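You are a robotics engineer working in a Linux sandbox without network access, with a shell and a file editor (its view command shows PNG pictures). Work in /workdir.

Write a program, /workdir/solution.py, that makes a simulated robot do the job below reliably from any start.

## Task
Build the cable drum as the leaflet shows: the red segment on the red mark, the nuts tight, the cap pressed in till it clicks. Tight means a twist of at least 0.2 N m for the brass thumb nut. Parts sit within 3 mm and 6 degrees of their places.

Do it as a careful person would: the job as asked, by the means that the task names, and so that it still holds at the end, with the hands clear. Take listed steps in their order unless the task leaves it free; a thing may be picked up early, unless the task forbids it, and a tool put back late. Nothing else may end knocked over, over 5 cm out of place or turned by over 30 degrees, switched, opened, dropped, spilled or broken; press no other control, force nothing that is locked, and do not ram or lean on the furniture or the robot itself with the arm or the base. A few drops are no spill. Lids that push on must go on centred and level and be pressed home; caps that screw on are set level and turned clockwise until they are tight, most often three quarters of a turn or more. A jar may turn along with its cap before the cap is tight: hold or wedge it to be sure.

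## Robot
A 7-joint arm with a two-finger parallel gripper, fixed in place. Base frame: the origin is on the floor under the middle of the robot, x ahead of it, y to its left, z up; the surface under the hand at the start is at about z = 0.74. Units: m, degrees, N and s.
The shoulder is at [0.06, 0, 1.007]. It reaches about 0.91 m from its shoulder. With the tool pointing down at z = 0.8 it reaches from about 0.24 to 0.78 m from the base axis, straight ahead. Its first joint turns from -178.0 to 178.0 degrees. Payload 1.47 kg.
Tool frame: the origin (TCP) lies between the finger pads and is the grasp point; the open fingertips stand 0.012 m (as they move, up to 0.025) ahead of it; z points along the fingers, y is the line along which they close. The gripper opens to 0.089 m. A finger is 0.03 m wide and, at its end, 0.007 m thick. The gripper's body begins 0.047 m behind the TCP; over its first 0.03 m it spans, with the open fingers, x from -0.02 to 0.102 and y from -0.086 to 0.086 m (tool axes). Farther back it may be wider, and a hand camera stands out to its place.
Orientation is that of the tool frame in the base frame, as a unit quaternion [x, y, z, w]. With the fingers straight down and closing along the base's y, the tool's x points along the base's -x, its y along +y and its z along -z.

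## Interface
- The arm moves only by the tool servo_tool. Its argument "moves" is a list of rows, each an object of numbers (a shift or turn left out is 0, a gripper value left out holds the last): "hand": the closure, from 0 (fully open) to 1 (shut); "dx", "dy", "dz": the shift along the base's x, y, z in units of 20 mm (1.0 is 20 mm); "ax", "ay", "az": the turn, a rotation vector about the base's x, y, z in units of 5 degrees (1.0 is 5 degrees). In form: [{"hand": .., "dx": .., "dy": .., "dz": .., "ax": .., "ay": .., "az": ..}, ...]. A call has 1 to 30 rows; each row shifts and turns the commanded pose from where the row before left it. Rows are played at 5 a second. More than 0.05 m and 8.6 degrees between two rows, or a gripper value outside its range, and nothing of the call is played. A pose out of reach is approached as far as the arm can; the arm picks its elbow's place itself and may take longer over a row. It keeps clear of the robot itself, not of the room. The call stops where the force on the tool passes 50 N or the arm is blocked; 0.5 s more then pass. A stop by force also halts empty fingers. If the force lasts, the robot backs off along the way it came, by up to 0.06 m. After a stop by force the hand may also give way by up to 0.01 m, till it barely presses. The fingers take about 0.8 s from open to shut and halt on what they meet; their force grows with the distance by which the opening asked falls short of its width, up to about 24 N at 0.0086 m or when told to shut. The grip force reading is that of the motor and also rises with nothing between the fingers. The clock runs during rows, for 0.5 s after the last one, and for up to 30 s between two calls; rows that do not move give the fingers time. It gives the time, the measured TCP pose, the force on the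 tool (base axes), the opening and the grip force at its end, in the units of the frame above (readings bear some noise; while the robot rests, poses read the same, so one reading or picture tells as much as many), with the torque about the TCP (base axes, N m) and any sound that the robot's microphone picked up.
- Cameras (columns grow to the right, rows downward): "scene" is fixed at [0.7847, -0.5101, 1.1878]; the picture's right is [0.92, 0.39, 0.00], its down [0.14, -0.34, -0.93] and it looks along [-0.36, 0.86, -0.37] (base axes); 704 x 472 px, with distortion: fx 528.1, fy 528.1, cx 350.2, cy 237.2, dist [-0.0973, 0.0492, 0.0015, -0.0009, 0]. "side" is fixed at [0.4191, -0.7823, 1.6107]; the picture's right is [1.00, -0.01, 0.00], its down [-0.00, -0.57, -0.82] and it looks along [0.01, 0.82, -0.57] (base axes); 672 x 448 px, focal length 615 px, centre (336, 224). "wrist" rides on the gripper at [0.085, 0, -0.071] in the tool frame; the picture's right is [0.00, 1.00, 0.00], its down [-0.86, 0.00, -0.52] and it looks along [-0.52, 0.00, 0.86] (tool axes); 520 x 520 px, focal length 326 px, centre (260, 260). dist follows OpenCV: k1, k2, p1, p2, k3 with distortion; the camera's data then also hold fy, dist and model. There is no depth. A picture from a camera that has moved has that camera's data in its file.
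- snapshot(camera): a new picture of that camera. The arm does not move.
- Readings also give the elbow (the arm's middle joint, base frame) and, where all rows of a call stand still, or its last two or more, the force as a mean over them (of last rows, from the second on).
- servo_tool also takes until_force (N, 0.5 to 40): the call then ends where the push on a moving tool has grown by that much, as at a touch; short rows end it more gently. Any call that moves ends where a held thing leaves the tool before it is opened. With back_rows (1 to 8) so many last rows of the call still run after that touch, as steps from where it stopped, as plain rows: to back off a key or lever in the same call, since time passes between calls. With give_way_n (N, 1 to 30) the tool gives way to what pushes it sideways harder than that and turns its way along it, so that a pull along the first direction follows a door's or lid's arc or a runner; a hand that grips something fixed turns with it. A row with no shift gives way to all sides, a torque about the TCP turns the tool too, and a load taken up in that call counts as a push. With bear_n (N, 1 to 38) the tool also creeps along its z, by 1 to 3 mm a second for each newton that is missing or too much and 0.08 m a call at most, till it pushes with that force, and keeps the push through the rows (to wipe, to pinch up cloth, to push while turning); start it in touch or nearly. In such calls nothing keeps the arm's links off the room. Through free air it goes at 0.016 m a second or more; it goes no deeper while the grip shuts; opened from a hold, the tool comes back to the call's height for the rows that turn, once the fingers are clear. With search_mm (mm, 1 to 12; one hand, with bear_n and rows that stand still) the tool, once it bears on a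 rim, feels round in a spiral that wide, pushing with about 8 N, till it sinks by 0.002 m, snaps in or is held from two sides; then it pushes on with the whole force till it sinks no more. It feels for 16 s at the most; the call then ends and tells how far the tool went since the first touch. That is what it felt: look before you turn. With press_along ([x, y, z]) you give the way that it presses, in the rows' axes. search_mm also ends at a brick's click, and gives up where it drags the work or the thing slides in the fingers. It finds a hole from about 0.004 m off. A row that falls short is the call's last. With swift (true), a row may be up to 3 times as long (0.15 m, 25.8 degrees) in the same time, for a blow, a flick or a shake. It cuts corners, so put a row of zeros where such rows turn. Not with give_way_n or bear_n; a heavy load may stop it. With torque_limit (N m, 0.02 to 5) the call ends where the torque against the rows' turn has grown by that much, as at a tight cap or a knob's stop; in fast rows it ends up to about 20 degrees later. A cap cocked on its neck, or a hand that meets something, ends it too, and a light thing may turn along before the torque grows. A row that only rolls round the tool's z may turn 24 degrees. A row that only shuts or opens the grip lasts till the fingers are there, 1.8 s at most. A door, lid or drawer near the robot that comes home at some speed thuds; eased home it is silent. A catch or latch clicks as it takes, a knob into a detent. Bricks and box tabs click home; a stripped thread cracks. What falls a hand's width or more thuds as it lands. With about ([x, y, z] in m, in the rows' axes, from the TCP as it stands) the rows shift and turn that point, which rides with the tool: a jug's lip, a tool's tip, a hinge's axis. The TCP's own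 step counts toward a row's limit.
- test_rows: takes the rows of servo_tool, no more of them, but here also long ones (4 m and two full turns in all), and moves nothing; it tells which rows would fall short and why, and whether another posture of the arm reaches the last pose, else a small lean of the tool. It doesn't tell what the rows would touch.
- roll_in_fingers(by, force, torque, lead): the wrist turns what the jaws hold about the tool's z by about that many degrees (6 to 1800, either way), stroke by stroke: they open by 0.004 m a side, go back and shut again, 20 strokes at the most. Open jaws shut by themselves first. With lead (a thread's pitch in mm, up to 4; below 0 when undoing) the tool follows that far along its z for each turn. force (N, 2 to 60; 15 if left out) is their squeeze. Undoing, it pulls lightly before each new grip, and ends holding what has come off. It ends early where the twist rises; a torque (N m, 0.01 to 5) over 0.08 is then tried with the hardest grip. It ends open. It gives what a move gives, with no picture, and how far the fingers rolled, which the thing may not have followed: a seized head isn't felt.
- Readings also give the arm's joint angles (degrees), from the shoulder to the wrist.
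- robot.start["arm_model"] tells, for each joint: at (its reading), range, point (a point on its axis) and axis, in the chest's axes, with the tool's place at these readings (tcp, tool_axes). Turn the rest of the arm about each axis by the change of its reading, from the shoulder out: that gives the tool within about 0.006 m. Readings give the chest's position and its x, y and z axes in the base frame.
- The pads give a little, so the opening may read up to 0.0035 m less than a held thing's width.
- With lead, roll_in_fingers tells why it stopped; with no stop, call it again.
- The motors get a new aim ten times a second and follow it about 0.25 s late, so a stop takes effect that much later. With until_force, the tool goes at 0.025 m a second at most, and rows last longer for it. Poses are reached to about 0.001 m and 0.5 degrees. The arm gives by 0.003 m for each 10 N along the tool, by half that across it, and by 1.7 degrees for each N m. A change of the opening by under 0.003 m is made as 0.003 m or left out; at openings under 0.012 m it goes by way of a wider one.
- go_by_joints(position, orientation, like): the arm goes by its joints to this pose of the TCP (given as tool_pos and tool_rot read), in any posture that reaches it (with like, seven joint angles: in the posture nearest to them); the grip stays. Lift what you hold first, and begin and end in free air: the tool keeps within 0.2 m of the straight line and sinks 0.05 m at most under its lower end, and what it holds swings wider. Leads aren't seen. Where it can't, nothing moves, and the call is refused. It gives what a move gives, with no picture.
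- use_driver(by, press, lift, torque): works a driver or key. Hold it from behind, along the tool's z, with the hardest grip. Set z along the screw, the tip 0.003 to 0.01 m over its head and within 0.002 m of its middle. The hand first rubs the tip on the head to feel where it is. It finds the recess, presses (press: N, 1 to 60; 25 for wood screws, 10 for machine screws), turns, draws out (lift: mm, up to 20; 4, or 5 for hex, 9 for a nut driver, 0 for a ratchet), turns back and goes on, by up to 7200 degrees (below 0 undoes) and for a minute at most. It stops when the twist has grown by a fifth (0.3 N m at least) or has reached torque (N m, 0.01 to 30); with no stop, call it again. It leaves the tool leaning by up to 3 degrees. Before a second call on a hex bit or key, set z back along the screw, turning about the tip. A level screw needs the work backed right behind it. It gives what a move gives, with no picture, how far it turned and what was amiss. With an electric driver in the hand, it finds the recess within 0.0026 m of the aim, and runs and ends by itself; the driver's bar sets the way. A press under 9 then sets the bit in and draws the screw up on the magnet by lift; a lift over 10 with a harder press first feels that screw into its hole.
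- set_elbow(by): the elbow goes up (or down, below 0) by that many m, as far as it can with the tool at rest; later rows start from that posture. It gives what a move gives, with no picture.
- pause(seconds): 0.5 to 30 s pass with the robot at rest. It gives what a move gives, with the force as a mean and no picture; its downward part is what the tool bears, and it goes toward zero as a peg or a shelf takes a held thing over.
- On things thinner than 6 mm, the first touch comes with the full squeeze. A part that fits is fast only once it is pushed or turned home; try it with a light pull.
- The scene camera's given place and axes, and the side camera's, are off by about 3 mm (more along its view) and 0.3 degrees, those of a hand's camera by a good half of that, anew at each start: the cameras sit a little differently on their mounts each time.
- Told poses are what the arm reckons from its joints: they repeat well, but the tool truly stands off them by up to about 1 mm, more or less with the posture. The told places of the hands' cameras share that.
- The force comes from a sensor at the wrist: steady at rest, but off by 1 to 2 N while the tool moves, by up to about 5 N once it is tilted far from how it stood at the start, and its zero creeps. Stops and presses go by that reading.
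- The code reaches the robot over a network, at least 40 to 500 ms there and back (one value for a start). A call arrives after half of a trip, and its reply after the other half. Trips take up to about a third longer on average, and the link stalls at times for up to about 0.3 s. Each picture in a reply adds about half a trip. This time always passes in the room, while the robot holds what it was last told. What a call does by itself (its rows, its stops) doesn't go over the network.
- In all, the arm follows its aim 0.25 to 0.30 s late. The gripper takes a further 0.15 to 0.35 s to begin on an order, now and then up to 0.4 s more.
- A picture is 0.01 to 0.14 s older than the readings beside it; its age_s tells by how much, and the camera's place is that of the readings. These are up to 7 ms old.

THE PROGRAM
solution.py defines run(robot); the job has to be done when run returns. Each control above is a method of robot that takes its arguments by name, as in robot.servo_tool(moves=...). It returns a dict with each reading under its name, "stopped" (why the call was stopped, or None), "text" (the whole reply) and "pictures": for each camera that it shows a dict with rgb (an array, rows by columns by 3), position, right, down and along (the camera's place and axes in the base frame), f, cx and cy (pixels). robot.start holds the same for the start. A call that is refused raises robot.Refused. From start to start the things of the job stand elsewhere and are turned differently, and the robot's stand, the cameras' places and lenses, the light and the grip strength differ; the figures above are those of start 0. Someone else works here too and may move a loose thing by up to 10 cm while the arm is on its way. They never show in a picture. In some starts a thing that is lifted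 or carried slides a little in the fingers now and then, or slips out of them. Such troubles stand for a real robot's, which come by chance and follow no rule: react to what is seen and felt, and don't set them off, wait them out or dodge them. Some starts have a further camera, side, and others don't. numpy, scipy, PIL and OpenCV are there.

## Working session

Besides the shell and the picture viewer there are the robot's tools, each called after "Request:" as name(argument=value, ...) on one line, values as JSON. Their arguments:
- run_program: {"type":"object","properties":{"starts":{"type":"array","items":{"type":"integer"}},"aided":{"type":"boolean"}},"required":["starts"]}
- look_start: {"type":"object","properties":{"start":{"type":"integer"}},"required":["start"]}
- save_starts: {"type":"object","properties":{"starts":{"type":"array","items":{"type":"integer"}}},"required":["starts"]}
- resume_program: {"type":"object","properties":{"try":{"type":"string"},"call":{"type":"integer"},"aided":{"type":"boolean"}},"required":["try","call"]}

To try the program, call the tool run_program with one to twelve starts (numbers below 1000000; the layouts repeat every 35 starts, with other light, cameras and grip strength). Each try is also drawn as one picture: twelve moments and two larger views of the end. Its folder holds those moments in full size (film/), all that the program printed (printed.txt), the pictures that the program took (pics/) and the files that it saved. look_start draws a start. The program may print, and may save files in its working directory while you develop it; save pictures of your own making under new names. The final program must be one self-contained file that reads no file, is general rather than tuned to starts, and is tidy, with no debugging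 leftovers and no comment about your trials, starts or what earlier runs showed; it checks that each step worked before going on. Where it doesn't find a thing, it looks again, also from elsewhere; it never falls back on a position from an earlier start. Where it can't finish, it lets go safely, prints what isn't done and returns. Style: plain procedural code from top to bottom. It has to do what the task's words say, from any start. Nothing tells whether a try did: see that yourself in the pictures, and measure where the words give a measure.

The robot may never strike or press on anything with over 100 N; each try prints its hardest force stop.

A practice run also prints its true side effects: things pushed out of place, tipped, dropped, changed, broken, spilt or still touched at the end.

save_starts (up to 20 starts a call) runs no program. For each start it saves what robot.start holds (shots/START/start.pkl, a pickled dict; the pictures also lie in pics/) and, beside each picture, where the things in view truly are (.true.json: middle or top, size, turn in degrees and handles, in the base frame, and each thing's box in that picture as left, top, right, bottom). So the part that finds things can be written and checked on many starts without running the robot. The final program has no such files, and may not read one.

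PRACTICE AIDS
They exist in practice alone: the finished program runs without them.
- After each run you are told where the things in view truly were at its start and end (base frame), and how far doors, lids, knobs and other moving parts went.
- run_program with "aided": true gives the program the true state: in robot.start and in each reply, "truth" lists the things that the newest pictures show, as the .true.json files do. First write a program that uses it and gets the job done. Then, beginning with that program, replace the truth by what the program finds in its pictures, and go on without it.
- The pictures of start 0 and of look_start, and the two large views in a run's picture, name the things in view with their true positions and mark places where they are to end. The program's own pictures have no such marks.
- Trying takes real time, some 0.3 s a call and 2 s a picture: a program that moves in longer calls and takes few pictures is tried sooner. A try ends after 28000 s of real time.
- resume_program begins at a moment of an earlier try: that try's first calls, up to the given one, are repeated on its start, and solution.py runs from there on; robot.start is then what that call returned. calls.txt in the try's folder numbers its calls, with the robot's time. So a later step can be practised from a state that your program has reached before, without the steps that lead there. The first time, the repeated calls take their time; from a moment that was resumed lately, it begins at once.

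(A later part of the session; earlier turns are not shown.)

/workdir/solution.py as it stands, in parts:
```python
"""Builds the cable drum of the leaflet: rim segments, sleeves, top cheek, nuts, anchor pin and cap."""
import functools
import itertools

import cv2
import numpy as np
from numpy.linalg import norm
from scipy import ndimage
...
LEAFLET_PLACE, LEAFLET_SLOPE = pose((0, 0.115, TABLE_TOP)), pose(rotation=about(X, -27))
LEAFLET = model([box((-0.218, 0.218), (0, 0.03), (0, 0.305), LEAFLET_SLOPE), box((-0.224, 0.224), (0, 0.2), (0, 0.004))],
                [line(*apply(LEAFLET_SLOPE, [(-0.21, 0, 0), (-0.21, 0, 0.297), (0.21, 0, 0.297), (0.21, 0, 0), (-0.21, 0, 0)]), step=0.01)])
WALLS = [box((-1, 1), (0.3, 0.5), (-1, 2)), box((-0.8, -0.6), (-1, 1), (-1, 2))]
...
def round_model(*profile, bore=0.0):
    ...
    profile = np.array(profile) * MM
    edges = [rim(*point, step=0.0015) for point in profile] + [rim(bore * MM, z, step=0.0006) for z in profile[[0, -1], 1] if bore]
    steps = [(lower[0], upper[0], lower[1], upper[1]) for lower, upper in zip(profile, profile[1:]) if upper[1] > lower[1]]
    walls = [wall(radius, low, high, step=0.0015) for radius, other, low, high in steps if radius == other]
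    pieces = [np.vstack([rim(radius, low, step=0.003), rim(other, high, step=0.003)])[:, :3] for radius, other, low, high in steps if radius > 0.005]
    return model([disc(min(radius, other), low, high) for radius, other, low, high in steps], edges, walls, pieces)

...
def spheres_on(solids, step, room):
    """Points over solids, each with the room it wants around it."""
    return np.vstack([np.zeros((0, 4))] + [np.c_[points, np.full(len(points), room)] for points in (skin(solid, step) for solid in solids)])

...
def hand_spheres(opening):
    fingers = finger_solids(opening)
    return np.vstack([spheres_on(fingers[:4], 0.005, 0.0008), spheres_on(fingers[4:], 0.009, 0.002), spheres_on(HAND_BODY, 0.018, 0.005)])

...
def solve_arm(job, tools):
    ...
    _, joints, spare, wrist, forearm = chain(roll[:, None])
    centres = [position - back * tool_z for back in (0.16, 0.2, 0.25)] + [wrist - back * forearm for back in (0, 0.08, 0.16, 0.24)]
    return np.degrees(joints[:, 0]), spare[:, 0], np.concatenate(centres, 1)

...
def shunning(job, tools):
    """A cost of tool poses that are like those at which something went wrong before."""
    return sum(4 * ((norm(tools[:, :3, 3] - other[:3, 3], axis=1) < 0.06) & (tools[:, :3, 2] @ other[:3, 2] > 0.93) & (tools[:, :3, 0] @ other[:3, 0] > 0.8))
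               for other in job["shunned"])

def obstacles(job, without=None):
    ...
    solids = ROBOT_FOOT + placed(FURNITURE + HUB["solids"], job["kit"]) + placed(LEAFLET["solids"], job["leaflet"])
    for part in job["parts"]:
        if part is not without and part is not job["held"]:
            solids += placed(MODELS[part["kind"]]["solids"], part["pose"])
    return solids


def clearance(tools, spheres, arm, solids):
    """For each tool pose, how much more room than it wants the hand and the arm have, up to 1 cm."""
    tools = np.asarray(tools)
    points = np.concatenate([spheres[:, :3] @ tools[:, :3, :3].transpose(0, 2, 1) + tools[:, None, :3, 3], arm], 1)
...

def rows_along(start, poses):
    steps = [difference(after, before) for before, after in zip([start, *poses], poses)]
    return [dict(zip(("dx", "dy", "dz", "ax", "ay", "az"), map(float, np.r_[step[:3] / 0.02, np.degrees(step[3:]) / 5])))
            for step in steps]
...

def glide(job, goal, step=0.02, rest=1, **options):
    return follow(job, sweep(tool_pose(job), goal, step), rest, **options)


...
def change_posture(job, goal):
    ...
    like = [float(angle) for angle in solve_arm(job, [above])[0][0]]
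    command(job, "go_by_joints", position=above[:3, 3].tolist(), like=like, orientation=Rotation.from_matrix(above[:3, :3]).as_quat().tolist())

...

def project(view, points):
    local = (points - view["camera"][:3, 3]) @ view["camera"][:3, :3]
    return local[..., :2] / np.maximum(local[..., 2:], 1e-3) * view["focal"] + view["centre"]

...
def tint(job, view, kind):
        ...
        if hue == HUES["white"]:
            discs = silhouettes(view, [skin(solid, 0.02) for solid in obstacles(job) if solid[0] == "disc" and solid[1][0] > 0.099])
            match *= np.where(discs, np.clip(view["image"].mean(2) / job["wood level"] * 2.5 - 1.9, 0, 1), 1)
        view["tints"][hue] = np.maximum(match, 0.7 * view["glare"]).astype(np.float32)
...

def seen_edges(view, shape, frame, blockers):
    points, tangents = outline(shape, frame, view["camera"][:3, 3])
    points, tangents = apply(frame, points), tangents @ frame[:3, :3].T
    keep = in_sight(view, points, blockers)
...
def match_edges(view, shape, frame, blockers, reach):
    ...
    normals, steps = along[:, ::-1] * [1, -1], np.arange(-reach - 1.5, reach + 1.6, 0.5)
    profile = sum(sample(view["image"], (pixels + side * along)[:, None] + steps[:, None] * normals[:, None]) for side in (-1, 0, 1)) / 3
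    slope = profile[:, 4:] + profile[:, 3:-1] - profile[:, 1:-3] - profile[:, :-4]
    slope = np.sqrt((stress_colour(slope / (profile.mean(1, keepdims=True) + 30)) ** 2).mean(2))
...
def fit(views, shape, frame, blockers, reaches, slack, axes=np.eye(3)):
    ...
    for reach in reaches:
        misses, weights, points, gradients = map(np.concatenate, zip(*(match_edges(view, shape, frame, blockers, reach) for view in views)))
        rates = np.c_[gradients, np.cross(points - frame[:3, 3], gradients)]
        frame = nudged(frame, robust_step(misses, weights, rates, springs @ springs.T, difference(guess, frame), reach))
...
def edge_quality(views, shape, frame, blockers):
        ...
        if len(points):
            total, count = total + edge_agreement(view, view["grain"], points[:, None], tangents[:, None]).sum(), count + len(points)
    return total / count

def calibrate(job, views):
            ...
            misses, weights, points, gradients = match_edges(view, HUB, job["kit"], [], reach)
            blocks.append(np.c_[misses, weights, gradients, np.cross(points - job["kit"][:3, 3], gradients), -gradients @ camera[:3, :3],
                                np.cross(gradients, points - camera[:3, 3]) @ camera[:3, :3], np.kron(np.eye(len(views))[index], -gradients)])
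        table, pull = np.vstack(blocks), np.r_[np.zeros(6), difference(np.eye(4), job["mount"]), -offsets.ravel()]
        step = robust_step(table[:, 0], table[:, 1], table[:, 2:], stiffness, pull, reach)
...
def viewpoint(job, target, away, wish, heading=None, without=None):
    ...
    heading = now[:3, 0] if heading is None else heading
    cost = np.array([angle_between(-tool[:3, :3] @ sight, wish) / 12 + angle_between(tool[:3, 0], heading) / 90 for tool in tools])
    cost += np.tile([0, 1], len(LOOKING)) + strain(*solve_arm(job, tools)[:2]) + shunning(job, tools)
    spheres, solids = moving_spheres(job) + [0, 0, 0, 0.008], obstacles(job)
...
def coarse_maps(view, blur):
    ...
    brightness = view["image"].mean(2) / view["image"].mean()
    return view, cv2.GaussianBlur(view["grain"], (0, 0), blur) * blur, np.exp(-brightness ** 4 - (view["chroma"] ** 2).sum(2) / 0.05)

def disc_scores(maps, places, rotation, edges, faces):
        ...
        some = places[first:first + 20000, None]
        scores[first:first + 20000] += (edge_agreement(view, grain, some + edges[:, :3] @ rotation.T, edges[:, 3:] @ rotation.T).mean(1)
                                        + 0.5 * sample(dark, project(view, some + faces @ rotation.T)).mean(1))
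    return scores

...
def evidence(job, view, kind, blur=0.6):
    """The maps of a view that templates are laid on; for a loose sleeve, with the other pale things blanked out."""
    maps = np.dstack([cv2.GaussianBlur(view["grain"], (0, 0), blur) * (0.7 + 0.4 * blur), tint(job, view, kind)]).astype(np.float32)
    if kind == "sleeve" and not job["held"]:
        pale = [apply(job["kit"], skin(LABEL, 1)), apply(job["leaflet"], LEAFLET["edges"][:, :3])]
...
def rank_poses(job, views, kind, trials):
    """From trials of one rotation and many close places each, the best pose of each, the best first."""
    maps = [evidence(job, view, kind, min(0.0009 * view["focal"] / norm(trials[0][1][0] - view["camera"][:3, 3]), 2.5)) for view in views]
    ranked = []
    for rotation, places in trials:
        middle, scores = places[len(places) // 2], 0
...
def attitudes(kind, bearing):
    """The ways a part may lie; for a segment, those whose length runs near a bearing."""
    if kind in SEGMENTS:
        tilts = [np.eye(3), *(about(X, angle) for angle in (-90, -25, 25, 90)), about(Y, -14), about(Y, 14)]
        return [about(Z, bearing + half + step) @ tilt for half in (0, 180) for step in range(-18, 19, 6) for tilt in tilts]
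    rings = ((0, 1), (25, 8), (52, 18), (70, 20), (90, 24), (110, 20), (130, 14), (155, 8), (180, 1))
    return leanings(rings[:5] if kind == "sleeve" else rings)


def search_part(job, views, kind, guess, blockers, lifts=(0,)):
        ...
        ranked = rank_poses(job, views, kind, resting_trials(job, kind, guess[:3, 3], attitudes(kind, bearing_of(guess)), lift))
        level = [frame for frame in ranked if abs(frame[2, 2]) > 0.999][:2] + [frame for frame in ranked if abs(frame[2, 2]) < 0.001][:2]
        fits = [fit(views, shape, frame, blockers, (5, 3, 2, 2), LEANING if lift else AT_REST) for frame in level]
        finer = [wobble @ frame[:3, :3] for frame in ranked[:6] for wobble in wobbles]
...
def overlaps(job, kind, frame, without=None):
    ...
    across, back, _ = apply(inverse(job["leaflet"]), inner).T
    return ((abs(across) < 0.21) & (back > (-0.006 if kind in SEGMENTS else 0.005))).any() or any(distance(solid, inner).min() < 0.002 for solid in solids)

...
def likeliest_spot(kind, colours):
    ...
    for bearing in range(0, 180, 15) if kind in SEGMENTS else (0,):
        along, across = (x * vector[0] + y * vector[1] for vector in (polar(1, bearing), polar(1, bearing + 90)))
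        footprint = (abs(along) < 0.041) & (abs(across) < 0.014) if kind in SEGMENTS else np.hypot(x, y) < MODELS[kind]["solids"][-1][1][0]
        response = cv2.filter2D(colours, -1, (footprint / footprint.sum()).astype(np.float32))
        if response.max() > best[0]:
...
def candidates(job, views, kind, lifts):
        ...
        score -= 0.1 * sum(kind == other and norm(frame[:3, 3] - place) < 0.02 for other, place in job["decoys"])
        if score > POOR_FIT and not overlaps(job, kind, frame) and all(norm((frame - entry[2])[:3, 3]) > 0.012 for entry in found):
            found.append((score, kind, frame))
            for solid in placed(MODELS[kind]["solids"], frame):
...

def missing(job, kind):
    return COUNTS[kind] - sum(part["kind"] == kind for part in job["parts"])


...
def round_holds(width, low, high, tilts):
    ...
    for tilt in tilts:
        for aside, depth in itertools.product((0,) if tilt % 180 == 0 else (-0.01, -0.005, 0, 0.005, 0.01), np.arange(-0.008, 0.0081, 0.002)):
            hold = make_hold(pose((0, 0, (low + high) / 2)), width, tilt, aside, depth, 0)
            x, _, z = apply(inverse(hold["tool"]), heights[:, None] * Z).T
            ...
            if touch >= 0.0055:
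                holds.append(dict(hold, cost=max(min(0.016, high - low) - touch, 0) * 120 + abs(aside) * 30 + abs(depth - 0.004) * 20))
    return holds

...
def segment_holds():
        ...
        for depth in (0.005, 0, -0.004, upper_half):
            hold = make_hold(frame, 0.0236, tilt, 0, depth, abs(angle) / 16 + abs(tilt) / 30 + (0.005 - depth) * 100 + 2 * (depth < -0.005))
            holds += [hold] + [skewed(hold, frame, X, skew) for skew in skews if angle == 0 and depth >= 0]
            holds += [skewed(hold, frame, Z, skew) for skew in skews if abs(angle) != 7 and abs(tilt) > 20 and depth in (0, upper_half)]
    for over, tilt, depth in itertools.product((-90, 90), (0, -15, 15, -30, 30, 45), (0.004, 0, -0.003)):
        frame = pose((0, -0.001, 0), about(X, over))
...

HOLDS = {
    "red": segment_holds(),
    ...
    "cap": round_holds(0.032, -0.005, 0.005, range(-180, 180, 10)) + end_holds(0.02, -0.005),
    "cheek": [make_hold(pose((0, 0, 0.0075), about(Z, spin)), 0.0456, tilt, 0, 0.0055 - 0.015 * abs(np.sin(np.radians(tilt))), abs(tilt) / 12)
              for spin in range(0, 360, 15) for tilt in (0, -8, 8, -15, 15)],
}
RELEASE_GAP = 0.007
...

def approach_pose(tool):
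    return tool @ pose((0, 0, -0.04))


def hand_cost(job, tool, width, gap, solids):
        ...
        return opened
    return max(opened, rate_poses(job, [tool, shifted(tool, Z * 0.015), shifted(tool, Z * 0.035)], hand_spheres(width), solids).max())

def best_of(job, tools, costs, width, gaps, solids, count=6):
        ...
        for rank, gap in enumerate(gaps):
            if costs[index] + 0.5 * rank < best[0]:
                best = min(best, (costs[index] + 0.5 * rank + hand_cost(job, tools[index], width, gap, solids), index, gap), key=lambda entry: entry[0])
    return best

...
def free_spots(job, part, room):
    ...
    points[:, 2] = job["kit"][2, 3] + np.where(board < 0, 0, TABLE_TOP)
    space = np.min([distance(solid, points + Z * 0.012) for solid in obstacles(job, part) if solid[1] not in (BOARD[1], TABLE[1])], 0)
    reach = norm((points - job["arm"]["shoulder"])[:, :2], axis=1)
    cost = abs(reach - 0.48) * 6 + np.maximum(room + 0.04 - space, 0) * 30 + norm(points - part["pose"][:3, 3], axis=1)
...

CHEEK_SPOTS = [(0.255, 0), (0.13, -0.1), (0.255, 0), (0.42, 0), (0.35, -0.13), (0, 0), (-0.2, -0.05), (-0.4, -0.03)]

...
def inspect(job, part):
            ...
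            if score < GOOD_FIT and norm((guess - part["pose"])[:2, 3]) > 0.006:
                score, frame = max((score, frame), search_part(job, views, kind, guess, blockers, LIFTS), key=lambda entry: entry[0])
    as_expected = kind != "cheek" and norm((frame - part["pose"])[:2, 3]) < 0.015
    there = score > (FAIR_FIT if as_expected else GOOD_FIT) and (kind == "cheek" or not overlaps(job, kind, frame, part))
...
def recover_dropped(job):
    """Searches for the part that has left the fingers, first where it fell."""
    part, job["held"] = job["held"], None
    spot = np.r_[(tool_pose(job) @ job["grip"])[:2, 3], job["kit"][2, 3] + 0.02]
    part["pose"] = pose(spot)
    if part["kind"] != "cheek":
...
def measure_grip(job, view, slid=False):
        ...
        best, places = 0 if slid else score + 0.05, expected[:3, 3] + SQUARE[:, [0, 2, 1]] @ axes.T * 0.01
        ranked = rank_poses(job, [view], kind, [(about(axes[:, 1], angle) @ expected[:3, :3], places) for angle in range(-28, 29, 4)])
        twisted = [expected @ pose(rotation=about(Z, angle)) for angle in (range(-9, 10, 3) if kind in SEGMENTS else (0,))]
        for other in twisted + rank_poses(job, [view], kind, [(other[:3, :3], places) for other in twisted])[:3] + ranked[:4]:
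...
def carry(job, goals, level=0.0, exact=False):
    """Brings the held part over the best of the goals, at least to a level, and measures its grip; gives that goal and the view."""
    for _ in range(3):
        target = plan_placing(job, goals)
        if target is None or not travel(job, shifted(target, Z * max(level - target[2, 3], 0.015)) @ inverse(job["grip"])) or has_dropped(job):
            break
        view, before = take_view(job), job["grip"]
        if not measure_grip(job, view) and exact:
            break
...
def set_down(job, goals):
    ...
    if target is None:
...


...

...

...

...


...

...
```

```bash
cd /workdir && cp solution.py /tmp/before.py && cat > /tmp/tidy.py <<'EOF'
exec(open('dev/sub.py').read())
def S(f, a, b): sub(f, a, b)

S('00_head', '''"""Builds the cable drum of the leaflet: rim segments, sleeves, top cheek, nuts, anchor pin and cap."""''',
'''"""Builds the cable drum of the leaflet: rim segments, sleeves, top cheek, nuts, anchor pin and cap.

The hub and every part are found by fitting edge models to pictures of the wrist camera. Each part is gripped
with a hold that also suits its seat, or is first laid down a better way round; it is measured again in the
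hand, lowered in by touch, and looked at in its seat. Poses are 4 x 4 matrices, lengths are in metres, and all
that is known so far is kept in one dict, the job (see run at the end).
"""''')

S('20_kit', '''LEAFLET = model([box((-0.218, 0.218), (0, 0.03), (0, 0.305), LEAFLET_SLOPE), box((-0.224, 0.224), (0, 0.2), (0, 0.004))],
                [line(*apply(LEAFLET_SLOPE, [(-0.21, 0, 0), (-0.21, 0, 0.297), (0.21, 0, 0.297), (0.21, 0, 0), (-0.21, 0, 0)]), step=0.01)])''',
'''LEAFLET_CORNERS = [(-0.21, 0, 0), (-0.21, 0, 0.297), (0.21, 0, 0.297), (0.21, 0, 0), (-0.21, 0, 0)]
LEAFLET = model([box((-0.218, 0.218), (0, 0.03), (0, 0.305), LEAFLET_SLOPE), box((-0.224, 0.224), (0, 0.2), (0, 0.004))],
                [line(*apply(LEAFLET_SLOPE, LEAFLET_CORNERS), step=0.01)])''')
S('20_kit', '''    edges = [rim(*point, step=0.0015) for point in profile] + [rim(''', '''    edges = [rim(*point, step=0.0015) for point in profile]
    edges += [rim(''')
S('20_kit', '''step=0.003)])[:, :3] for radius, other, low, high in steps if radius > 0.005]''', '''step=0.003)])[:, :3]
              for radius, other, low, high in steps if radius > 0.005]''')
S('20_kit', '''    return np.vstack([np.zeros((0, 4))] + [np.c_[points, np.full(len(points), room)] for points in (skin(solid, step) for solid in solids)])''',
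'''    points = np.vstack([np.zeros((0, 3))] + [skin(solid, step) for solid in solids])
    return np.c_[points, np.full(len(points), room)]''')
S('20_kit', '''    fingers = finger_solids(opening)
    return np.vstack([spheres_on(fingers[:4], 0.005, 0.0008), spheres_on(fingers[4:], 0.009, 0.002), spheres_on(HAND_BODY, 0.018, 0.005)])''',
'''    """The hand in the tool frame, as points with the room that they want."""
    fingers = finger_solids(opening)
    return np.vstack([spheres_on(fingers[:4], 0.005, 0.0008), spheres_on(fingers[4:], 0.009, 0.002),
                      spheres_on(HAND_BODY, 0.018, 0.005)])''')

S('30_arm', '''    centres = [position - back * tool_z for back in (0.16, 0.2, 0.25)] + [wrist''', '''    centres = [position - back * tool_z for back in (0.16, 0.2, 0.25)]
    centres += [wrist''')
S('30_arm', '''    return sum(4 * ((norm(tools[:, :3, 3] - other[:3, 3], axis=1) < 0.06) & (tools[:, :3, 2] @ other[:3, 2] > 0.93) & (tools[:, :3, 0] @ other[:3, 0] > 0.8))
               for other in job["shunned"])''', '''    cost = np.zeros(len(tools))
    for other in job["shunned"]:
        near = norm(tools[:, :3, 3] - other[:3, 3], axis=1) < 0.06
        cost += 4 * (near & (tools[:, :3, 2] @ other[:3, 2] > 0.93) & (tools[:, :3, 0] @ other[:3, 0] > 0.8))
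    return cost''')
S('30_arm', '''    command(job, "go_by_joints", position=above[:3, 3].tolist(), like=like, orientation=Rotation.from_matrix(above[:3, :3]).as_quat().tolist())''',
'''    orientation = Rotation.from_matrix(above[:3, :3]).as_quat().tolist()
    command(job, "go_by_joints", position=above[:3, 3].tolist(), orientation=orientation, like=like)''')
S('30_arm', '''def rows_along(start, poses):
''', '''def rows_along(start, poses):
    """The rows of servo_tool that lead from a start through the poses."""
''')
S('30_arm', '''def glide(job, goal, step=0.02, rest=1, **options):
''', '''def glide(job, goal, step=0.02, rest=1, **options):
    """Goes straight to a pose; tells whether the arm got there unstopped."""
''')

S('40_seeing', '''            discs = silhouettes(view, [skin(solid, 0.02) for solid in obstacles(job) if solid[0] == "disc" and solid[1][0] > 0.099])
''', '''            discs = [solid for solid in obstacles(job) if solid[0] == "disc" and solid[1][0] > 0.099]
            on_disc = silhouettes(view, [skin(solid, 0.02) for solid in discs])
''')
S('40_seeing', '''np.where(discs, np.clip(''', '''np.where(on_disc, np.clip(''')
S('40_seeing', '''    profile = sum(sample(view["image"], (pixels + side * along)[:, None] + steps[:, None] * normals[:, None]) for side in (-1, 0, 1)) / 3
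''', '''    across = steps[:, None] * normals[:, None]
    profile = sum(sample(view["image"], (pixels + side * along)[:, None] + across) for side in (-1, 0, 1)) / 3
''')
S('40_seeing', '''        misses, weights, points, gradients = map(np.concatenate, zip(*(match_edges(view, shape, frame, blockers, reach) for view in views)))
''', '''        matches = [match_edges(view, shape, frame, blockers, reach) for view in views]
        misses, weights, points, gradients = map(np.concatenate, zip(*matches))
''')
S('40_seeing', '''            total, count = total + edge_agreement(view, view["grain"], points[:, None], tangents[:, None]).sum(), count + len(points)
''', '''            total += edge_agreement(view, view["grain"], points[:, None], tangents[:, None]).sum()
            count += len(points)
''')
S('40_seeing', '''            blocks.append(np.c_[misses, weights, gradients, np.cross(points - job["kit"][:3, 3], gradients), -gradients @ camera[:3, :3],
                                np.cross(gradients, points - camera[:3, 3]) @ camera[:3, :3], np.kron(np.eye(len(views))[index], -gradients)])
''', '''            by_kit = np.c_[gradients, np.cross(points - job["kit"][:3, 3], gradients)]
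            by_mount = np.c_[-gradients @ camera[:3, :3], np.cross(gradients, points - camera[:3, 3]) @ camera[:3, :3]]
            blocks.append(np.c_[misses, weights, by_kit, by_mount, np.kron(np.eye(len(views))[index], -gradients)])
''')
S('40_seeing', '''angle_between(tool[:3, 0], heading) / 90 for tool in tools])''', '''angle_between(tool[:3, 0], heading) / 90
                     for tool in tools])''')
S('40_seeing', '''def project(view, points):
''', '''def project(view, points):
    """The pixels at which a view shows points."""
''')
S('40_seeing', '''def seen_edges(view, shape, frame, blockers):
''', '''def seen_edges(view, shape, frame, blockers):
    """Points and tangents, in the base frame, of a model's edges that a view can show."""
''')

S('45_kit_search', '''    return view, cv2.GaussianBlur(view["grain"], (0, 0), blur) * blur, np.exp(-brightness ** 4 - (view["chroma"] ** 2).sum(2) / 0.05)''',
'''    dark = np.exp(-brightness ** 4 - (view["chroma"] ** 2).sum(2) / 0.05)
    return view, cv2.GaussianBlur(view["grain"], (0, 0), blur) * blur, dark''')
S('45_kit_search', '''        scores[first:first + 20000] += (edge_agreement(view, grain, some + edges[:, :3] @ rotation.T, edges[:, 3:] @ rotation.T).mean(1)
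                                        + 0.5 * sample(dark, project(view, some + faces @ rotation.T)).mean(1))
''', '''        agreement = edge_agreement(view, grain, some + edges[:, :3] @ rotation.T, edges[:, 3:] @ rotation.T).mean(1)
        scores[first:first + 20000] += agreement + 0.5 * sample(dark, project(view, some + faces @ rotation.T)).mean(1)
''')

S('50_finding', '''    maps = np.dstack([cv2.GaussianBlur(view["grain"], (0, 0), blur) * (0.7 + 0.4 * blur), tint(job, view, kind)]).astype(np.float32)
''', '''    grain = cv2.GaussianBlur(view["grain"], (0, 0), blur) * (0.7 + 0.4 * blur)
    maps = np.dstack([grain, tint(job, view, kind)]).astype(np.float32)
''')
S('50_finding', '''    maps = [evidence(job, view, kind, min(0.0009 * view["focal"] / norm(trials[0][1][0] - view["camera"][:3, 3]), 2.5)) for view in views]
    ranked = []
''', '''    near, ranked = trials[0][1][0], []
    maps = [evidence(job, view, kind, min(0.0009 * view["focal"] / norm(near - view["camera"][:3, 3]), 2.5)) for view in views]
''')
S('50_finding', ''' > 0.999][:2] + [frame for''', ''' > 0.999][:2]
        level += [frame for''')
S('50_finding', '''    return ((abs(across) < 0.21) & (back > (-0.006 if kind in SEGMENTS else 0.005))).any() or any(distance(solid, inner).min() < 0.002 for solid in solids)''',
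'''    in_leaflet = (abs(across) < 0.21) & (back > (-0.006 if kind in SEGMENTS else 0.005))
    return in_leaflet.any() or any(distance(solid, inner).min() < 0.002 for solid in solids)''')
S('50_finding', '''        along, across = (x * vector[0] + y * vector[1] for vector in (polar(1, bearing), polar(1, bearing + 90)))
        footprint = (abs(along) < 0.041) & (abs(across) < 0.014) if kind in SEGMENTS else np.hypot(x, y) < MODELS[kind]["solids"][-1][1][0]
''', '''        if kind in SEGMENTS:
            along, across = (x * vector[0] + y * vector[1] for vector in (polar(1, bearing), polar(1, bearing + 90)))
            footprint = (abs(along) < 0.041) & (abs(across) < 0.014)
        else:
            footprint = np.hypot(x, y) < MODELS[kind]["solids"][-1][1][0]
''')
S('50_finding', '''        if score > POOR_FIT and not overlaps(job, kind, frame) and all(norm((frame - entry[2])[:3, 3]) > 0.012 for entry in found):
''', '''        new = all(norm((frame - entry[2])[:3, 3]) > 0.012 for entry in found)
        if score > POOR_FIT and new and not overlaps(job, kind, frame):
''')
S('50_finding', '''    for part in job["parts"]:
        kind, frame, blockers = part["kind"], part["pose"], obstacles(job, part)
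        body = apply(frame, np.vstack(MODELS[kind]["pieces"]) * 0.7 + Z * 0.001) if kind != "cheek" else None
        if part["built"] or body is None:
            continue
        showing = [view for view in views if norm((view["camera"] - frame)[:3, 3]) < 0.33 and in_sight(view, body, blockers).mean() > 0.8]
        if showing:
            score = qualities(job, showing, kind, [frame, fit(showing, MODELS[kind], frame, blockers, (3, 2), AT_REST)], blockers).max()
''', '''    for part in [part for part in job["parts"] if not part["built"] and part["kind"] != "cheek"]:
        kind, frame, blockers = part["kind"], part["pose"], obstacles(job, part)
        body = apply(frame, np.vstack(MODELS[kind]["pieces"]) * 0.7 + Z * 0.001)
        close = [view for view in views if norm((view["camera"] - frame)[:3, 3]) < 0.33]
        showing = [view for view in close if in_sight(view, body, blockers).mean() > 0.8]
        if showing:
            refitted = fit(showing, MODELS[kind], frame, blockers, (3, 2), AT_REST)
            score = qualities(job, showing, kind, [frame, refitted], blockers).max()
''')
S('50_finding', '''def missing(job, kind):
''', '''def missing(job, kind):
    """How many parts of a kind are not yet found."""
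''')

S('60_grasps', '''        for aside, depth in itertools.product((0,) if tilt % 180 == 0 else (-0.01, -0.005, 0, 0.005, 0.01), np.arange(-0.008, 0.0081, 0.002)):
''', '''        asides = (0,) if tilt % 180 == 0 else (-0.01, -0.005, 0, 0.005, 0.01)
        for aside, depth in itertools.product(asides, np.arange(-0.008, 0.0081, 0.002)):
''')
S('60_grasps', '''                holds.append(dict(hold, cost=max(min(0.016, high - low) - touch, 0) * 120 + abs(aside) * 30 + abs(depth - 0.004) * 20))
''', '''                untouched = max(min(0.016, high - low) - touch, 0)
                holds.append(dict(hold, cost=untouched * 120 + abs(aside) * 30 + abs(depth - 0.004) * 20))
''')
S('60_grasps', '''            hold = make_hold(frame, 0.0236, tilt, 0, depth, abs(angle) / 16 + abs(tilt) / 30 + (0.005 - depth) * 100 + 2 * (depth < -0.005))
            holds += [hold] + [skewed(hold, frame, X, skew) for skew in skews if angle == 0 and depth >= 0]
            holds += [skewed(hold, frame, Z, skew) for skew in skews if abs(angle) != 7 and abs(tilt) > 20 and depth in (0, upper_half)]
''', '''            cost = abs(angle) / 16 + abs(tilt) / 30 + (0.005 - depth) * 100 + 2 * (depth < -0.005)
            hold = make_hold(frame, 0.0236, tilt, 0, depth, cost)
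            holds.append(hold)
            if angle == 0 and depth >= 0:
                holds += [skewed(hold, frame, X, skew) for skew in skews]
            if abs(angle) != 7 and abs(tilt) > 20 and depth in (0, upper_half):
                holds += [skewed(hold, frame, Z, skew) for skew in skews]
''')
S('60_grasps', '''    "cheek": [make_hold(pose((0, 0, 0.0075), about(Z, spin)), 0.0456, tilt, 0, 0.0055 - 0.015 * abs(np.sin(np.radians(tilt))), abs(tilt) / 12)
              for spin in range(0, 360, 15) for tilt in (0, -8, 8, -15, 15)],
''', '''    "cheek": cheek_holds(),
''')
S('60_grasps', '''HOLDS = {''', '''def cheek_holds():
    """Holds of the cheek by its boss."""
    holds = []
    for spin, tilt in itertools.product(range(0, 360, 15), (0, -8, 8, -15, 15)):
        depth = 0.0055 - 0.015 * abs(np.sin(np.radians(tilt)))
        holds.append(make_hold(pose((0, 0, 0.0075), about(Z, spin)), 0.0456, tilt, 0, depth, abs(tilt) / 12))
    return holds


HOLDS = {''')
S('60_grasps', '''    return max(opened, rate_poses(job, [tool, shifted(tool, Z * 0.015), shifted(tool, Z * 0.035)], hand_spheres(width), solids).max())''',
'''    way_up = [tool, shifted(tool, Z * 0.015), shifted(tool, Z * 0.035)]
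    return max(opened, rate_poses(job, way_up, hand_spheres(width), solids).max())''')
S('60_grasps', '''            if costs[index] + 0.5 * rank < best[0]:
                best = min(best, (costs[index] + 0.5 * rank + hand_cost(job, tools[index], width, gap, solids), index, gap), key=lambda entry: entry[0])
''', '''            cost = costs[index] + 0.5 * rank
            if cost < best[0]:
                cost += hand_cost(job, tools[index], width, gap, solids)
            if cost < best[0]:
                best = (cost, index, gap)
''')
S('60_grasps', '''    space = np.min([distance(solid, points + Z * 0.012) for solid in obstacles(job, part) if solid[1] not in (BOARD[1], TABLE[1])], 0)
''', '''    standing = [solid for solid in obstacles(job, part) if solid[1] not in (BOARD[1], TABLE[1])]
    space = np.min([distance(solid, points + Z * 0.012) for solid in standing], 0)
''')
S('60_grasps', '''def approach_pose(tool):
''', '''def approach_pose(tool):
    """The pose drawn back along the fingers."""
''')

S('70_handling', '''                score, frame = max((score, frame), search_part(job, views, kind, guess, blockers, LIFTS), key=lambda entry: entry[0])
''', '''                other = search_part(job, views, kind, guess, blockers, LIFTS)
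                score, frame = other if other[0] > score else (score, frame)
''')
S('70_handling', '''        ranked = rank_poses(job, [view], kind, [(about(axes[:, 1], angle) @ expected[:3, :3], places) for angle in range(-28, 29, 4)])
''', '''        swung = [about(axes[:, 1], angle) @ expected[:3, :3] for angle in range(-28, 29, 4)]
        ranked = rank_poses(job, [view], kind, [(rotation, places) for rotation in swung])
''')
S('70_handling', '''"""Brings the held part over the best of the goals, at least to a level, and measures its grip; gives that goal and the view."""''',
'''"""Brings the held part over the best goal, at least to a level, and measures its grip; gives that goal and the view."""''')
S('70_handling', '''        if target is None or not travel(job, shifted(target, Z * max(level - target[2, 3], 0.015)) @ inverse(job["grip"])) or has_dropped(job):
            log("  carry failed", target is None)  #D
            break
''', '''        if target is None:
            log("  carry failed", target is None)  #D
            break
        above = shifted(target, Z * max(level - target[2, 3], 0.015))
        if not travel(job, above @ inverse(job["grip"])) or has_dropped(job):
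            log("  carry failed", target is None)  #D
            break
''')
S('70_handling', '''CHEEK_SPOTS = [''', '''# Where in the kit frame to look next for a cheek that is not where it was seen last.
CHEEK_SPOTS = [''')

S('80_job', '''    return [solid for part in job["parts"] if part["built"] and part is not without for solid in placed(MODELS[part["kind"]]["solids"], part["pose"])]''',
'''    """The solids of the parts that are built in, but one."""
    built = [part for part in job["parts"] if part["built"] and part is not without]
    return [solid for part in built for solid in placed(MODELS[part["kind"]]["solids"], part["pose"])]''')
S('80_job', '''        cheek["pose"] = fit(views, MODELS["cheek"], cheek["pose"], obstacles(job, cheek), (6, 4, 3, 2), (0.002, 0.002, 0.0002, 1e-4, 1e-4, 0.03))
''', '''        slack = (0.002, 0.002, 0.0002, 1e-4, 1e-4, 0.03)
        cheek["pose"] = fit(views, MODELS["cheek"], cheek["pose"], obstacles(job, cheek), (6, 4, 3, 2), slack)
''')
S('80_job', '''        return [(seat, 0)] + [(seat @ shifted(pivot, Z * 0.007) @ pose(rotation=about(X, lean)) @ inverse(pivot), 1 + lean ** 2 / 12) for lean in (0, 2, 4, 6)]
''', '''        return [(seat, 0)] + [(seat @ shifted(pivot, Z * 0.007) @ pose(rotation=about(X, lean)) @ inverse(pivot), 1 + lean ** 2 / 12)
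                              for lean in (0, 2, 4, 6)]
''')
S('80_job', '''        pivot = pose((0, -0.004, -0.012))
        return [(seat, 0)] + [(seat @ shifted(pivot, Z * 0.007) @ pose(rotation=about(X, lean)) @ inverse(pivot), 1 + lean ** 2 / 12)
                              for lean in (0, 2, 4, 6)]
''', '''        pivot = np.array((0, -0.004, -0.012))
        return [(seat, 0)] + [(seat @ pose(pivot + Z * 0.007, about(X, lean)) @ pose(-pivot), 1 + lean ** 2 / 12)
                              for lean in (0, 2, 4, 6)]
''')
S('80_job', '''    return [(seat @ pose(Z * height, about(Z, spin)), height * 50) for height in heights for spin in (range(0, 360, 15) if kind in ROUND else (0,))]
''', '''    spins = range(0, 360, 15) if kind in ROUND else (0,)
    return [(seat @ pose(Z * height, about(Z, spin)), height * 50) for height in heights for spin in spins]
''')
S('80_job', '''    holds = [hold for hold in HOLDS[kind] if abs(hold["tool"][2, 1]) < 0.1 and hold["width"] > 0.01 and np.allclose(hold["tip"], np.eye(4))]
    return [dict(hold, cost=hold["cost"] + max(-hold["tilt"], 0) / 24) for hold in holds if hold["tilt"] == 0 or kind not in ("nut", "cap")]
''', '''    holds = [hold for hold in HOLDS[kind] if hold["tilt"] == 0 or kind not in ("nut", "cap")]
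    return [dict(hold, cost=hold["cost"] + max(-hold["tilt"], 0) / 24) for hold in holds
            if abs(hold["tool"][2, 1]) < 0.1 and hold["width"] > 0.01 and np.allclose(hold["tip"], np.eye(4))]
''')
S('80_job', '''    for last_look in (False, False, True):
        loose = [part for part in job["parts"] if part["kind"] == kind and not part["built"]]
        if loose or last_look:
            return min(loose, key=lambda part: part["tries"] - 3 * (norm((part["pose"] - job["kit"])[:2, 3]) < 0.105), default=None)
        take_stock(job)
''', '''    for look_again in (False, True, True):
        if look_again:
            take_stock(job)
        loose = [part for part in job["parts"] if part["kind"] == kind and not part["built"]]
        if loose:
            return min(loose, key=lambda part: part["tries"] - 3 * (norm((part["pose"] - job["kit"])[:2, 3]) < 0.105))
    return None
''')
S('80_job', '''ENTRY = {''', '''# How far over its seat a part meets what it goes onto, and how far over it the part may be let go.
ENTRY = {''')
S('80_job', '''SEATS = (''', '''# The leaflet's steps in their order, each with the pose of its part in the kit frame.
SEATS = (''')
S('80_job', '''    job = {"robot": robot, "reading": start, "arm": arm_sizes(start), "parts": [], "held": None, "mount": np.eye(4),
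           "decoys": [], "shunned": [], "rounds": 0, "clicked": False, "slipped": False, "amiss": []}
''', '''    job = {"robot": robot, "reading": start, "arm": arm_sizes(start),
           "mount": np.eye(4),  # how the wrist camera sits off its told pose
           "parts": [],  # every part found, with its kind and pose
           "held": None,  # the part in the hand; "grip" is its pose in the tool frame
           "decoys": [],  # finds that a closer look did not bear out
           "shunned": [],  # tool poses at which something went wrong
           "rounds": 0,  # how often the bench has been looked over
           "clicked": False, "slipped": False, "amiss": []}
''')
S('80_job', '''def run(robot):
''', '''def run(robot):
    """Finds the kit and its parts, builds the drum, and tells what is not done."""
''')
EOF
python3 /tmp/tidy.py && dev/final.sh && cat > /tmp/cmp.py <<'EOF'
import numpy as np
A={};B={}
exec(open('/tmp/before.py').read(),A); exec(open('/workdir/solution.py').read(),B)
def same(a,b):
    if isinstance(a,dict): return a.keys()==b.keys() and all(same(a[k],b[k]) for k in a)
    if isinstance(a,(list,tuple)): return len(a)==len(b) and all(same(x,y) for x,y in zip(a,b))
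    if isinstance(a,str): return a==b
    return np.allclose(a,b)
for k in A:
    if k.isupper() and not same(A[k],B[k]): print('DIFF',k)
for kind,seat in A['SEATS']:
    assert same(A['seat_goals'](kind,seat),B['seat_goals'](kind,seat)); assert same(A['fitting_holds'](kind),B['fitting_holds'](kind))
assert same(A['hand_spheres'](0.03),B['hand_spheres'](0.03)); assert same(A['spheres_on']([],.1,.1),B['spheres_on']([],.1,.1))
print('ok')
EOF
python3 /tmp/cmp.py; cat dev/lib.py | head -50
```

```text
unused top []
UNDEFINED in line {'step'}
UNDEFINED in round_model {'bore'}
1888 lines; longest [128, 128, 129, 129, 130] over 140: 0 over 120: 58
no docstring: ['turn_vector', 'about', 'pose', 'inverse', 'apply', 'shifted', 'unit', 'angle_between', 'polar', 'disc', 'box', 'placed', 'tool_pose', 'set_hand', 'posture_has_drifted', 'has_dropped', 'camera_pose', 'take_view', 'forget', 'all_missing', 'the_cheek']
ok
import glob,sys,os,pickle,time
sys.path.insert(0,'/workdir/dev')
for _f in sorted(glob.glob('/workdir/src/*.py')): exec(compile(open(_f).read(),_f,'exec'))
import data as DATA
np.set_printoptions(precision=3,suppress=True,linewidth=200)
B45=about(Z,-45)
KIND={'red rim segment':'red','white rim segment':'white','spacer sleeve':'sleeve','brass thumb nut':'nut','anchor pin':'pin','shaft cap':'cap','top drum cheek':'cheek'}
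def things(t): return t['things'] if isinstance(t,dict) else t
def offline(s):
    "job and views from collected data"
    D=DATA.load(s); st=pickle.load(open(f'/workdir/shots/{s}/start.pkl','rb'))
    job=dict(robot=None,reading=st,arm=arm_sizes(st),parts=[],held=None,mount=np.eye(4))
    job['camera_on_tool']=inverse(tool_pose(job))@camera_pose(st['pictures']['wrist'])
    from truth import truth
    ch=[t for t in truth(s) if t['name']=='top drum cheek'][0]
    job['kit']=pose(np.r_[ch['centre'][:2],.7533]-B45@[.255,0,0],B45)
    V=[]; job['leaflet']=job['kit']@LEAFLET_PLACE
    for d in D:
        job['reading']=d['reading']; v=make_view(job,d['pic']); v['tag']=d['tag']; v['truth']=things(d['truth']); V.append(v)
    return job,V,st
def draw(view,items,margin=25,size=300,blockers=[]):
    "crop around the models, edges drawn"
    P=[project(view,seen_edges(view,sh,fr,blockers)[0]) for sh,fr in items]
    c=project(view,np.array([fr[:3,3] for _,fr in items])); A=np.vstack(P+[c]); mid=(A.min(0)+A.max(0))/2; half=(A.max(0)-A.min(0)).max()/2+margin; k=size/(2*half)
    M=np.array([[k,0,size/2-k*mid[0]],[0,k,size/2-k*mid[1]]]); im=cv2.warpAffine(view['image'][...,::-1].astype(np.uint8),M,(size,size),flags=cv2.INTER_CUBIC)
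    for p in np.vstack(P): 
        q=np.round(M@[*p,1]).astype(int)
        if (q>0).all() and (q<size-1).all(): im[q[1]-(size>250):q[1]+1,q[0]-(size>250):q[0]+1]=(0,255,0)
    return im
def sheet(ims,cols,name='a'):
    ims=list(ims)
    while len(ims)%cols: ims.append(ims[0]*0)
    cv2.imwrite(f'/workdir/view/{name}.png',np.vstack([np.hstack(ims[k:k+cols]) for k in range(0,len(ims),cols)]))
def saved(run):
    "views of a try: list of (job,view,truth); index n-1"
    out=[]; f=open(glob.glob(f'/workdir/runs/{run}')[0]+'/views.pkl','rb')
    while True:
        try: out.append(pickle.load(f))
        except EOFError: return out
def revive(entry):
    p,job,truth=entry; job.setdefault('leaflet',job['kit']@LEAFLET_PLACE); job.setdefault('rounds',0); job.setdefault('shunned',[]); job.setdefault('amiss',[]); job.setdefault('clicked',False); job.setdefault('slipped',False); LOG['truth']=truth; p=dict(p); p['rgb']=cv2.imdecode(p['rgb'],1); v=make_view(job,p); v['n']=0; v['truth']=truth and things(truth); return job,v
```

```bash
cd /workdir && rm -rf src_025 && cp -r src src_025 && grep -n "log(\|LOG\|pickle\|time\.\|open(" solution.py; python3 -c "
import random
random.seed(7)
L=list(range(35)); random.shuffle(L)
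S=[l+35*random.randint(30,25000) for l in L]
print(S[:12],S[12:24],S[24:]); print(L)"; sed -n '/^def do_step/,$p' solution.py
```

```text
621:    levels = stress_colour(np.log(cv2.GaussianBlur(image, (0, 0), 0.9) + 20))
628:            "chroma": np.log(smooth[..., ::2] + 4) - np.log(smooth[..., 1:2] + 4), "focal": picture["f"], "centre": centre,
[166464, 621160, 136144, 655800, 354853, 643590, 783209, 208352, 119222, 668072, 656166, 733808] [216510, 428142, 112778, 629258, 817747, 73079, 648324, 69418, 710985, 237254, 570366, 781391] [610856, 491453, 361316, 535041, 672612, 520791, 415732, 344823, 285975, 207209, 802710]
[4, 15, 29, 5, 23, 10, 14, 32, 12, 27, 21, 33, 0, 22, 8, 28, 7, 34, 19, 13, 30, 24, 6, 16, 1, 18, 11, 31, 17, 26, 2, 3, 25, 9, 20]
def do_step(job, kind, place):
    """Builds in one part of a kind at its place in the kit; tells whether that worked."""
    for _ in range(12):
        seat = anchor_seat(job, job["kit"] @ place) if kind == "pin" else job["kit"] @ place
        part = next_part(job, kind)
        if part is None:
            break
        part["tries"] += 1
        if not inspect(job, part):
            continue
        plan = plan_move(job, part, seat_goals(kind, seat), fitting_holds(kind))
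        taken = plan is not None and take(job, part, plan)
        if taken and build_in(job, seat):
            return True
        if not plan and move_aside(job, part):
            part["tries"] -= 0.7
        elif not plan and not job["held"] and not part["sure"]:
            doubt(job, part)
        missed = taken and not has_dropped(job)
        empty_hand(job)
        if missed:
            follow_drum(job)
    return False


def measure_kit(job, far_views):
    """Guesses the kit's pose from far views and measures it from close by; tells whether the hub was there."""
    job["kit"], job["mount"] = guess_kit(far_views), np.eye(4)
    job["leaflet"] = job["kit"] @ LEAFLET_PLACE
    job["parts"] = [{"kind": "cheek", "pose": job["kit"] @ CHEEK_REST, "built": False, "tries": 0}]
    hub, (right, back, _) = apply(job["kit"], Z * 0.04), job["kit"][:3, :3].T
    views = look(job, hub, 0.27, Z, back)
    if not views:
        return False
    job["kit"] = fit(views, LAYOUT, job["kit"], [], (20, 14, 8, 5, 3), (0.01, 0.01, 0.001, 1e-4, 1e-4, 0.1))
    for away, wish, heading in ((0.2, right + 1.5 * Z, right), (0.17, back + 3 * Z, back), (0.2, 1.5 * Z - right, -right)):
        views += look(job, hub, away, wish, heading)
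    score = calibrate(job, views)
    job["parts"][0]["pose"], job["leaflet"] = job["kit"] @ CHEEK_REST, find_leaflet(job, far_views + views)
    measure_wood(job, views)
    return score > 0.5


def locate_kit(job):
    """Finds the kit, with further views from the hand's first place if need be; tells whether it was found."""
    views, first_place = [make_view(job, picture) for picture in job["robot"].start["pictures"].values()], tool_pose(job)
    for heading in (0, 60, 120):
        if measure_kit(job, views):
            return True
        if travel(job, pose(first_place[:3, 3], tool_rotation(heading, 40))):
            views.append(take_view(job))
    return measure_kit(job, views)


def build(job):
    """Goes through the leaflet's steps, and stops at one that fails."""
    for index, (kind, place) in enumerate(SEATS):
        if not do_step(job, kind, place):
            job["amiss"].append("still to be built in: " + ", ".join(NAMES[kind] for kind, _ in SEATS[index:]))
            return


def run(robot):
    """Finds the kit and its parts, builds the drum, and tells what is not done."""
    start = robot.start
    job = {"robot": robot, "reading": start, "arm": arm_sizes(start),
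           "mount": np.eye(4),  # how the wrist camera sits off its told pose
           "parts": [],  # every part found, with its kind and pose
           "held": None,  # the part in the hand; "grip" is its pose in the tool frame
           "decoys": [],  # finds that a closer look did not bear out
           "shunned": [],  # tool poses at which something went wrong
           "rounds": 0,  # how often the bench has been looked over
           "clicked": False, "slipped": False, "amiss": []}
    job["camera_on_tool"] = inverse(tool_pose(job)) @ camera_pose(start["pictures"]["wrist"])
    if not locate_kit(job):
        print("Not done: the drum's hub was not found, so nothing is built.")
        return
    take_stock(job)
    build(job)
    glide(job, raised(job, tool_pose(job), 0.2))
    print("Not done: " + "; ".join(job["amiss"]) + "." if job["amiss"] else "The drum is built.")
```

```bash
cd /workdir && python3 - <<'EOF'
exec(open('dev/sub.py').read())
sub('70_handling', '''    part, job["held"] = job["held"], None
    spot =''', '''    part, job["held"] = job["held"], None
    print(f"The {NAMES[part['kind']]} slipped out of the fingers and is searched for.")
    spot =''')
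sub('80_job', '''            if max(twists) > (1.2 if len(twists) < 4 else 1.04) * TIGHT:
''', '''            if max(twists) > (1.2 if len(twists) < 4 else 1.04) * TIGHT:
                print(f"The nut is tight at {max(twists):.2f} N m.")
''')
sub('80_job', '''        if missed:
''', '''        if missed:
            print(f"The {NAMES[kind]} did not go in and was put down again.")
''')
EOF
dev/final.sh; rm -rf src_025 && cp -r src src_025; cp solution.py final_025.py.txt
```

```text
unused top []
UNDEFINED in line {'step'}
UNDEFINED in round_model {'bore'}
1891 lines; longest [128, 128, 129, 129, 130] over 140: 0 over 120: 58
no docstring: ['turn_vector', 'about', 'pose', 'inverse', 'apply', 'shifted', 'unit', 'angle_between', 'polar', 'disc', 'box', 'placed', 'tool_pose', 'set_hand', 'posture_has_drifted', 'has_dropped', 'camera_pose', 'take_view', 'forget', 'all_missing', 'the_cheek']
```

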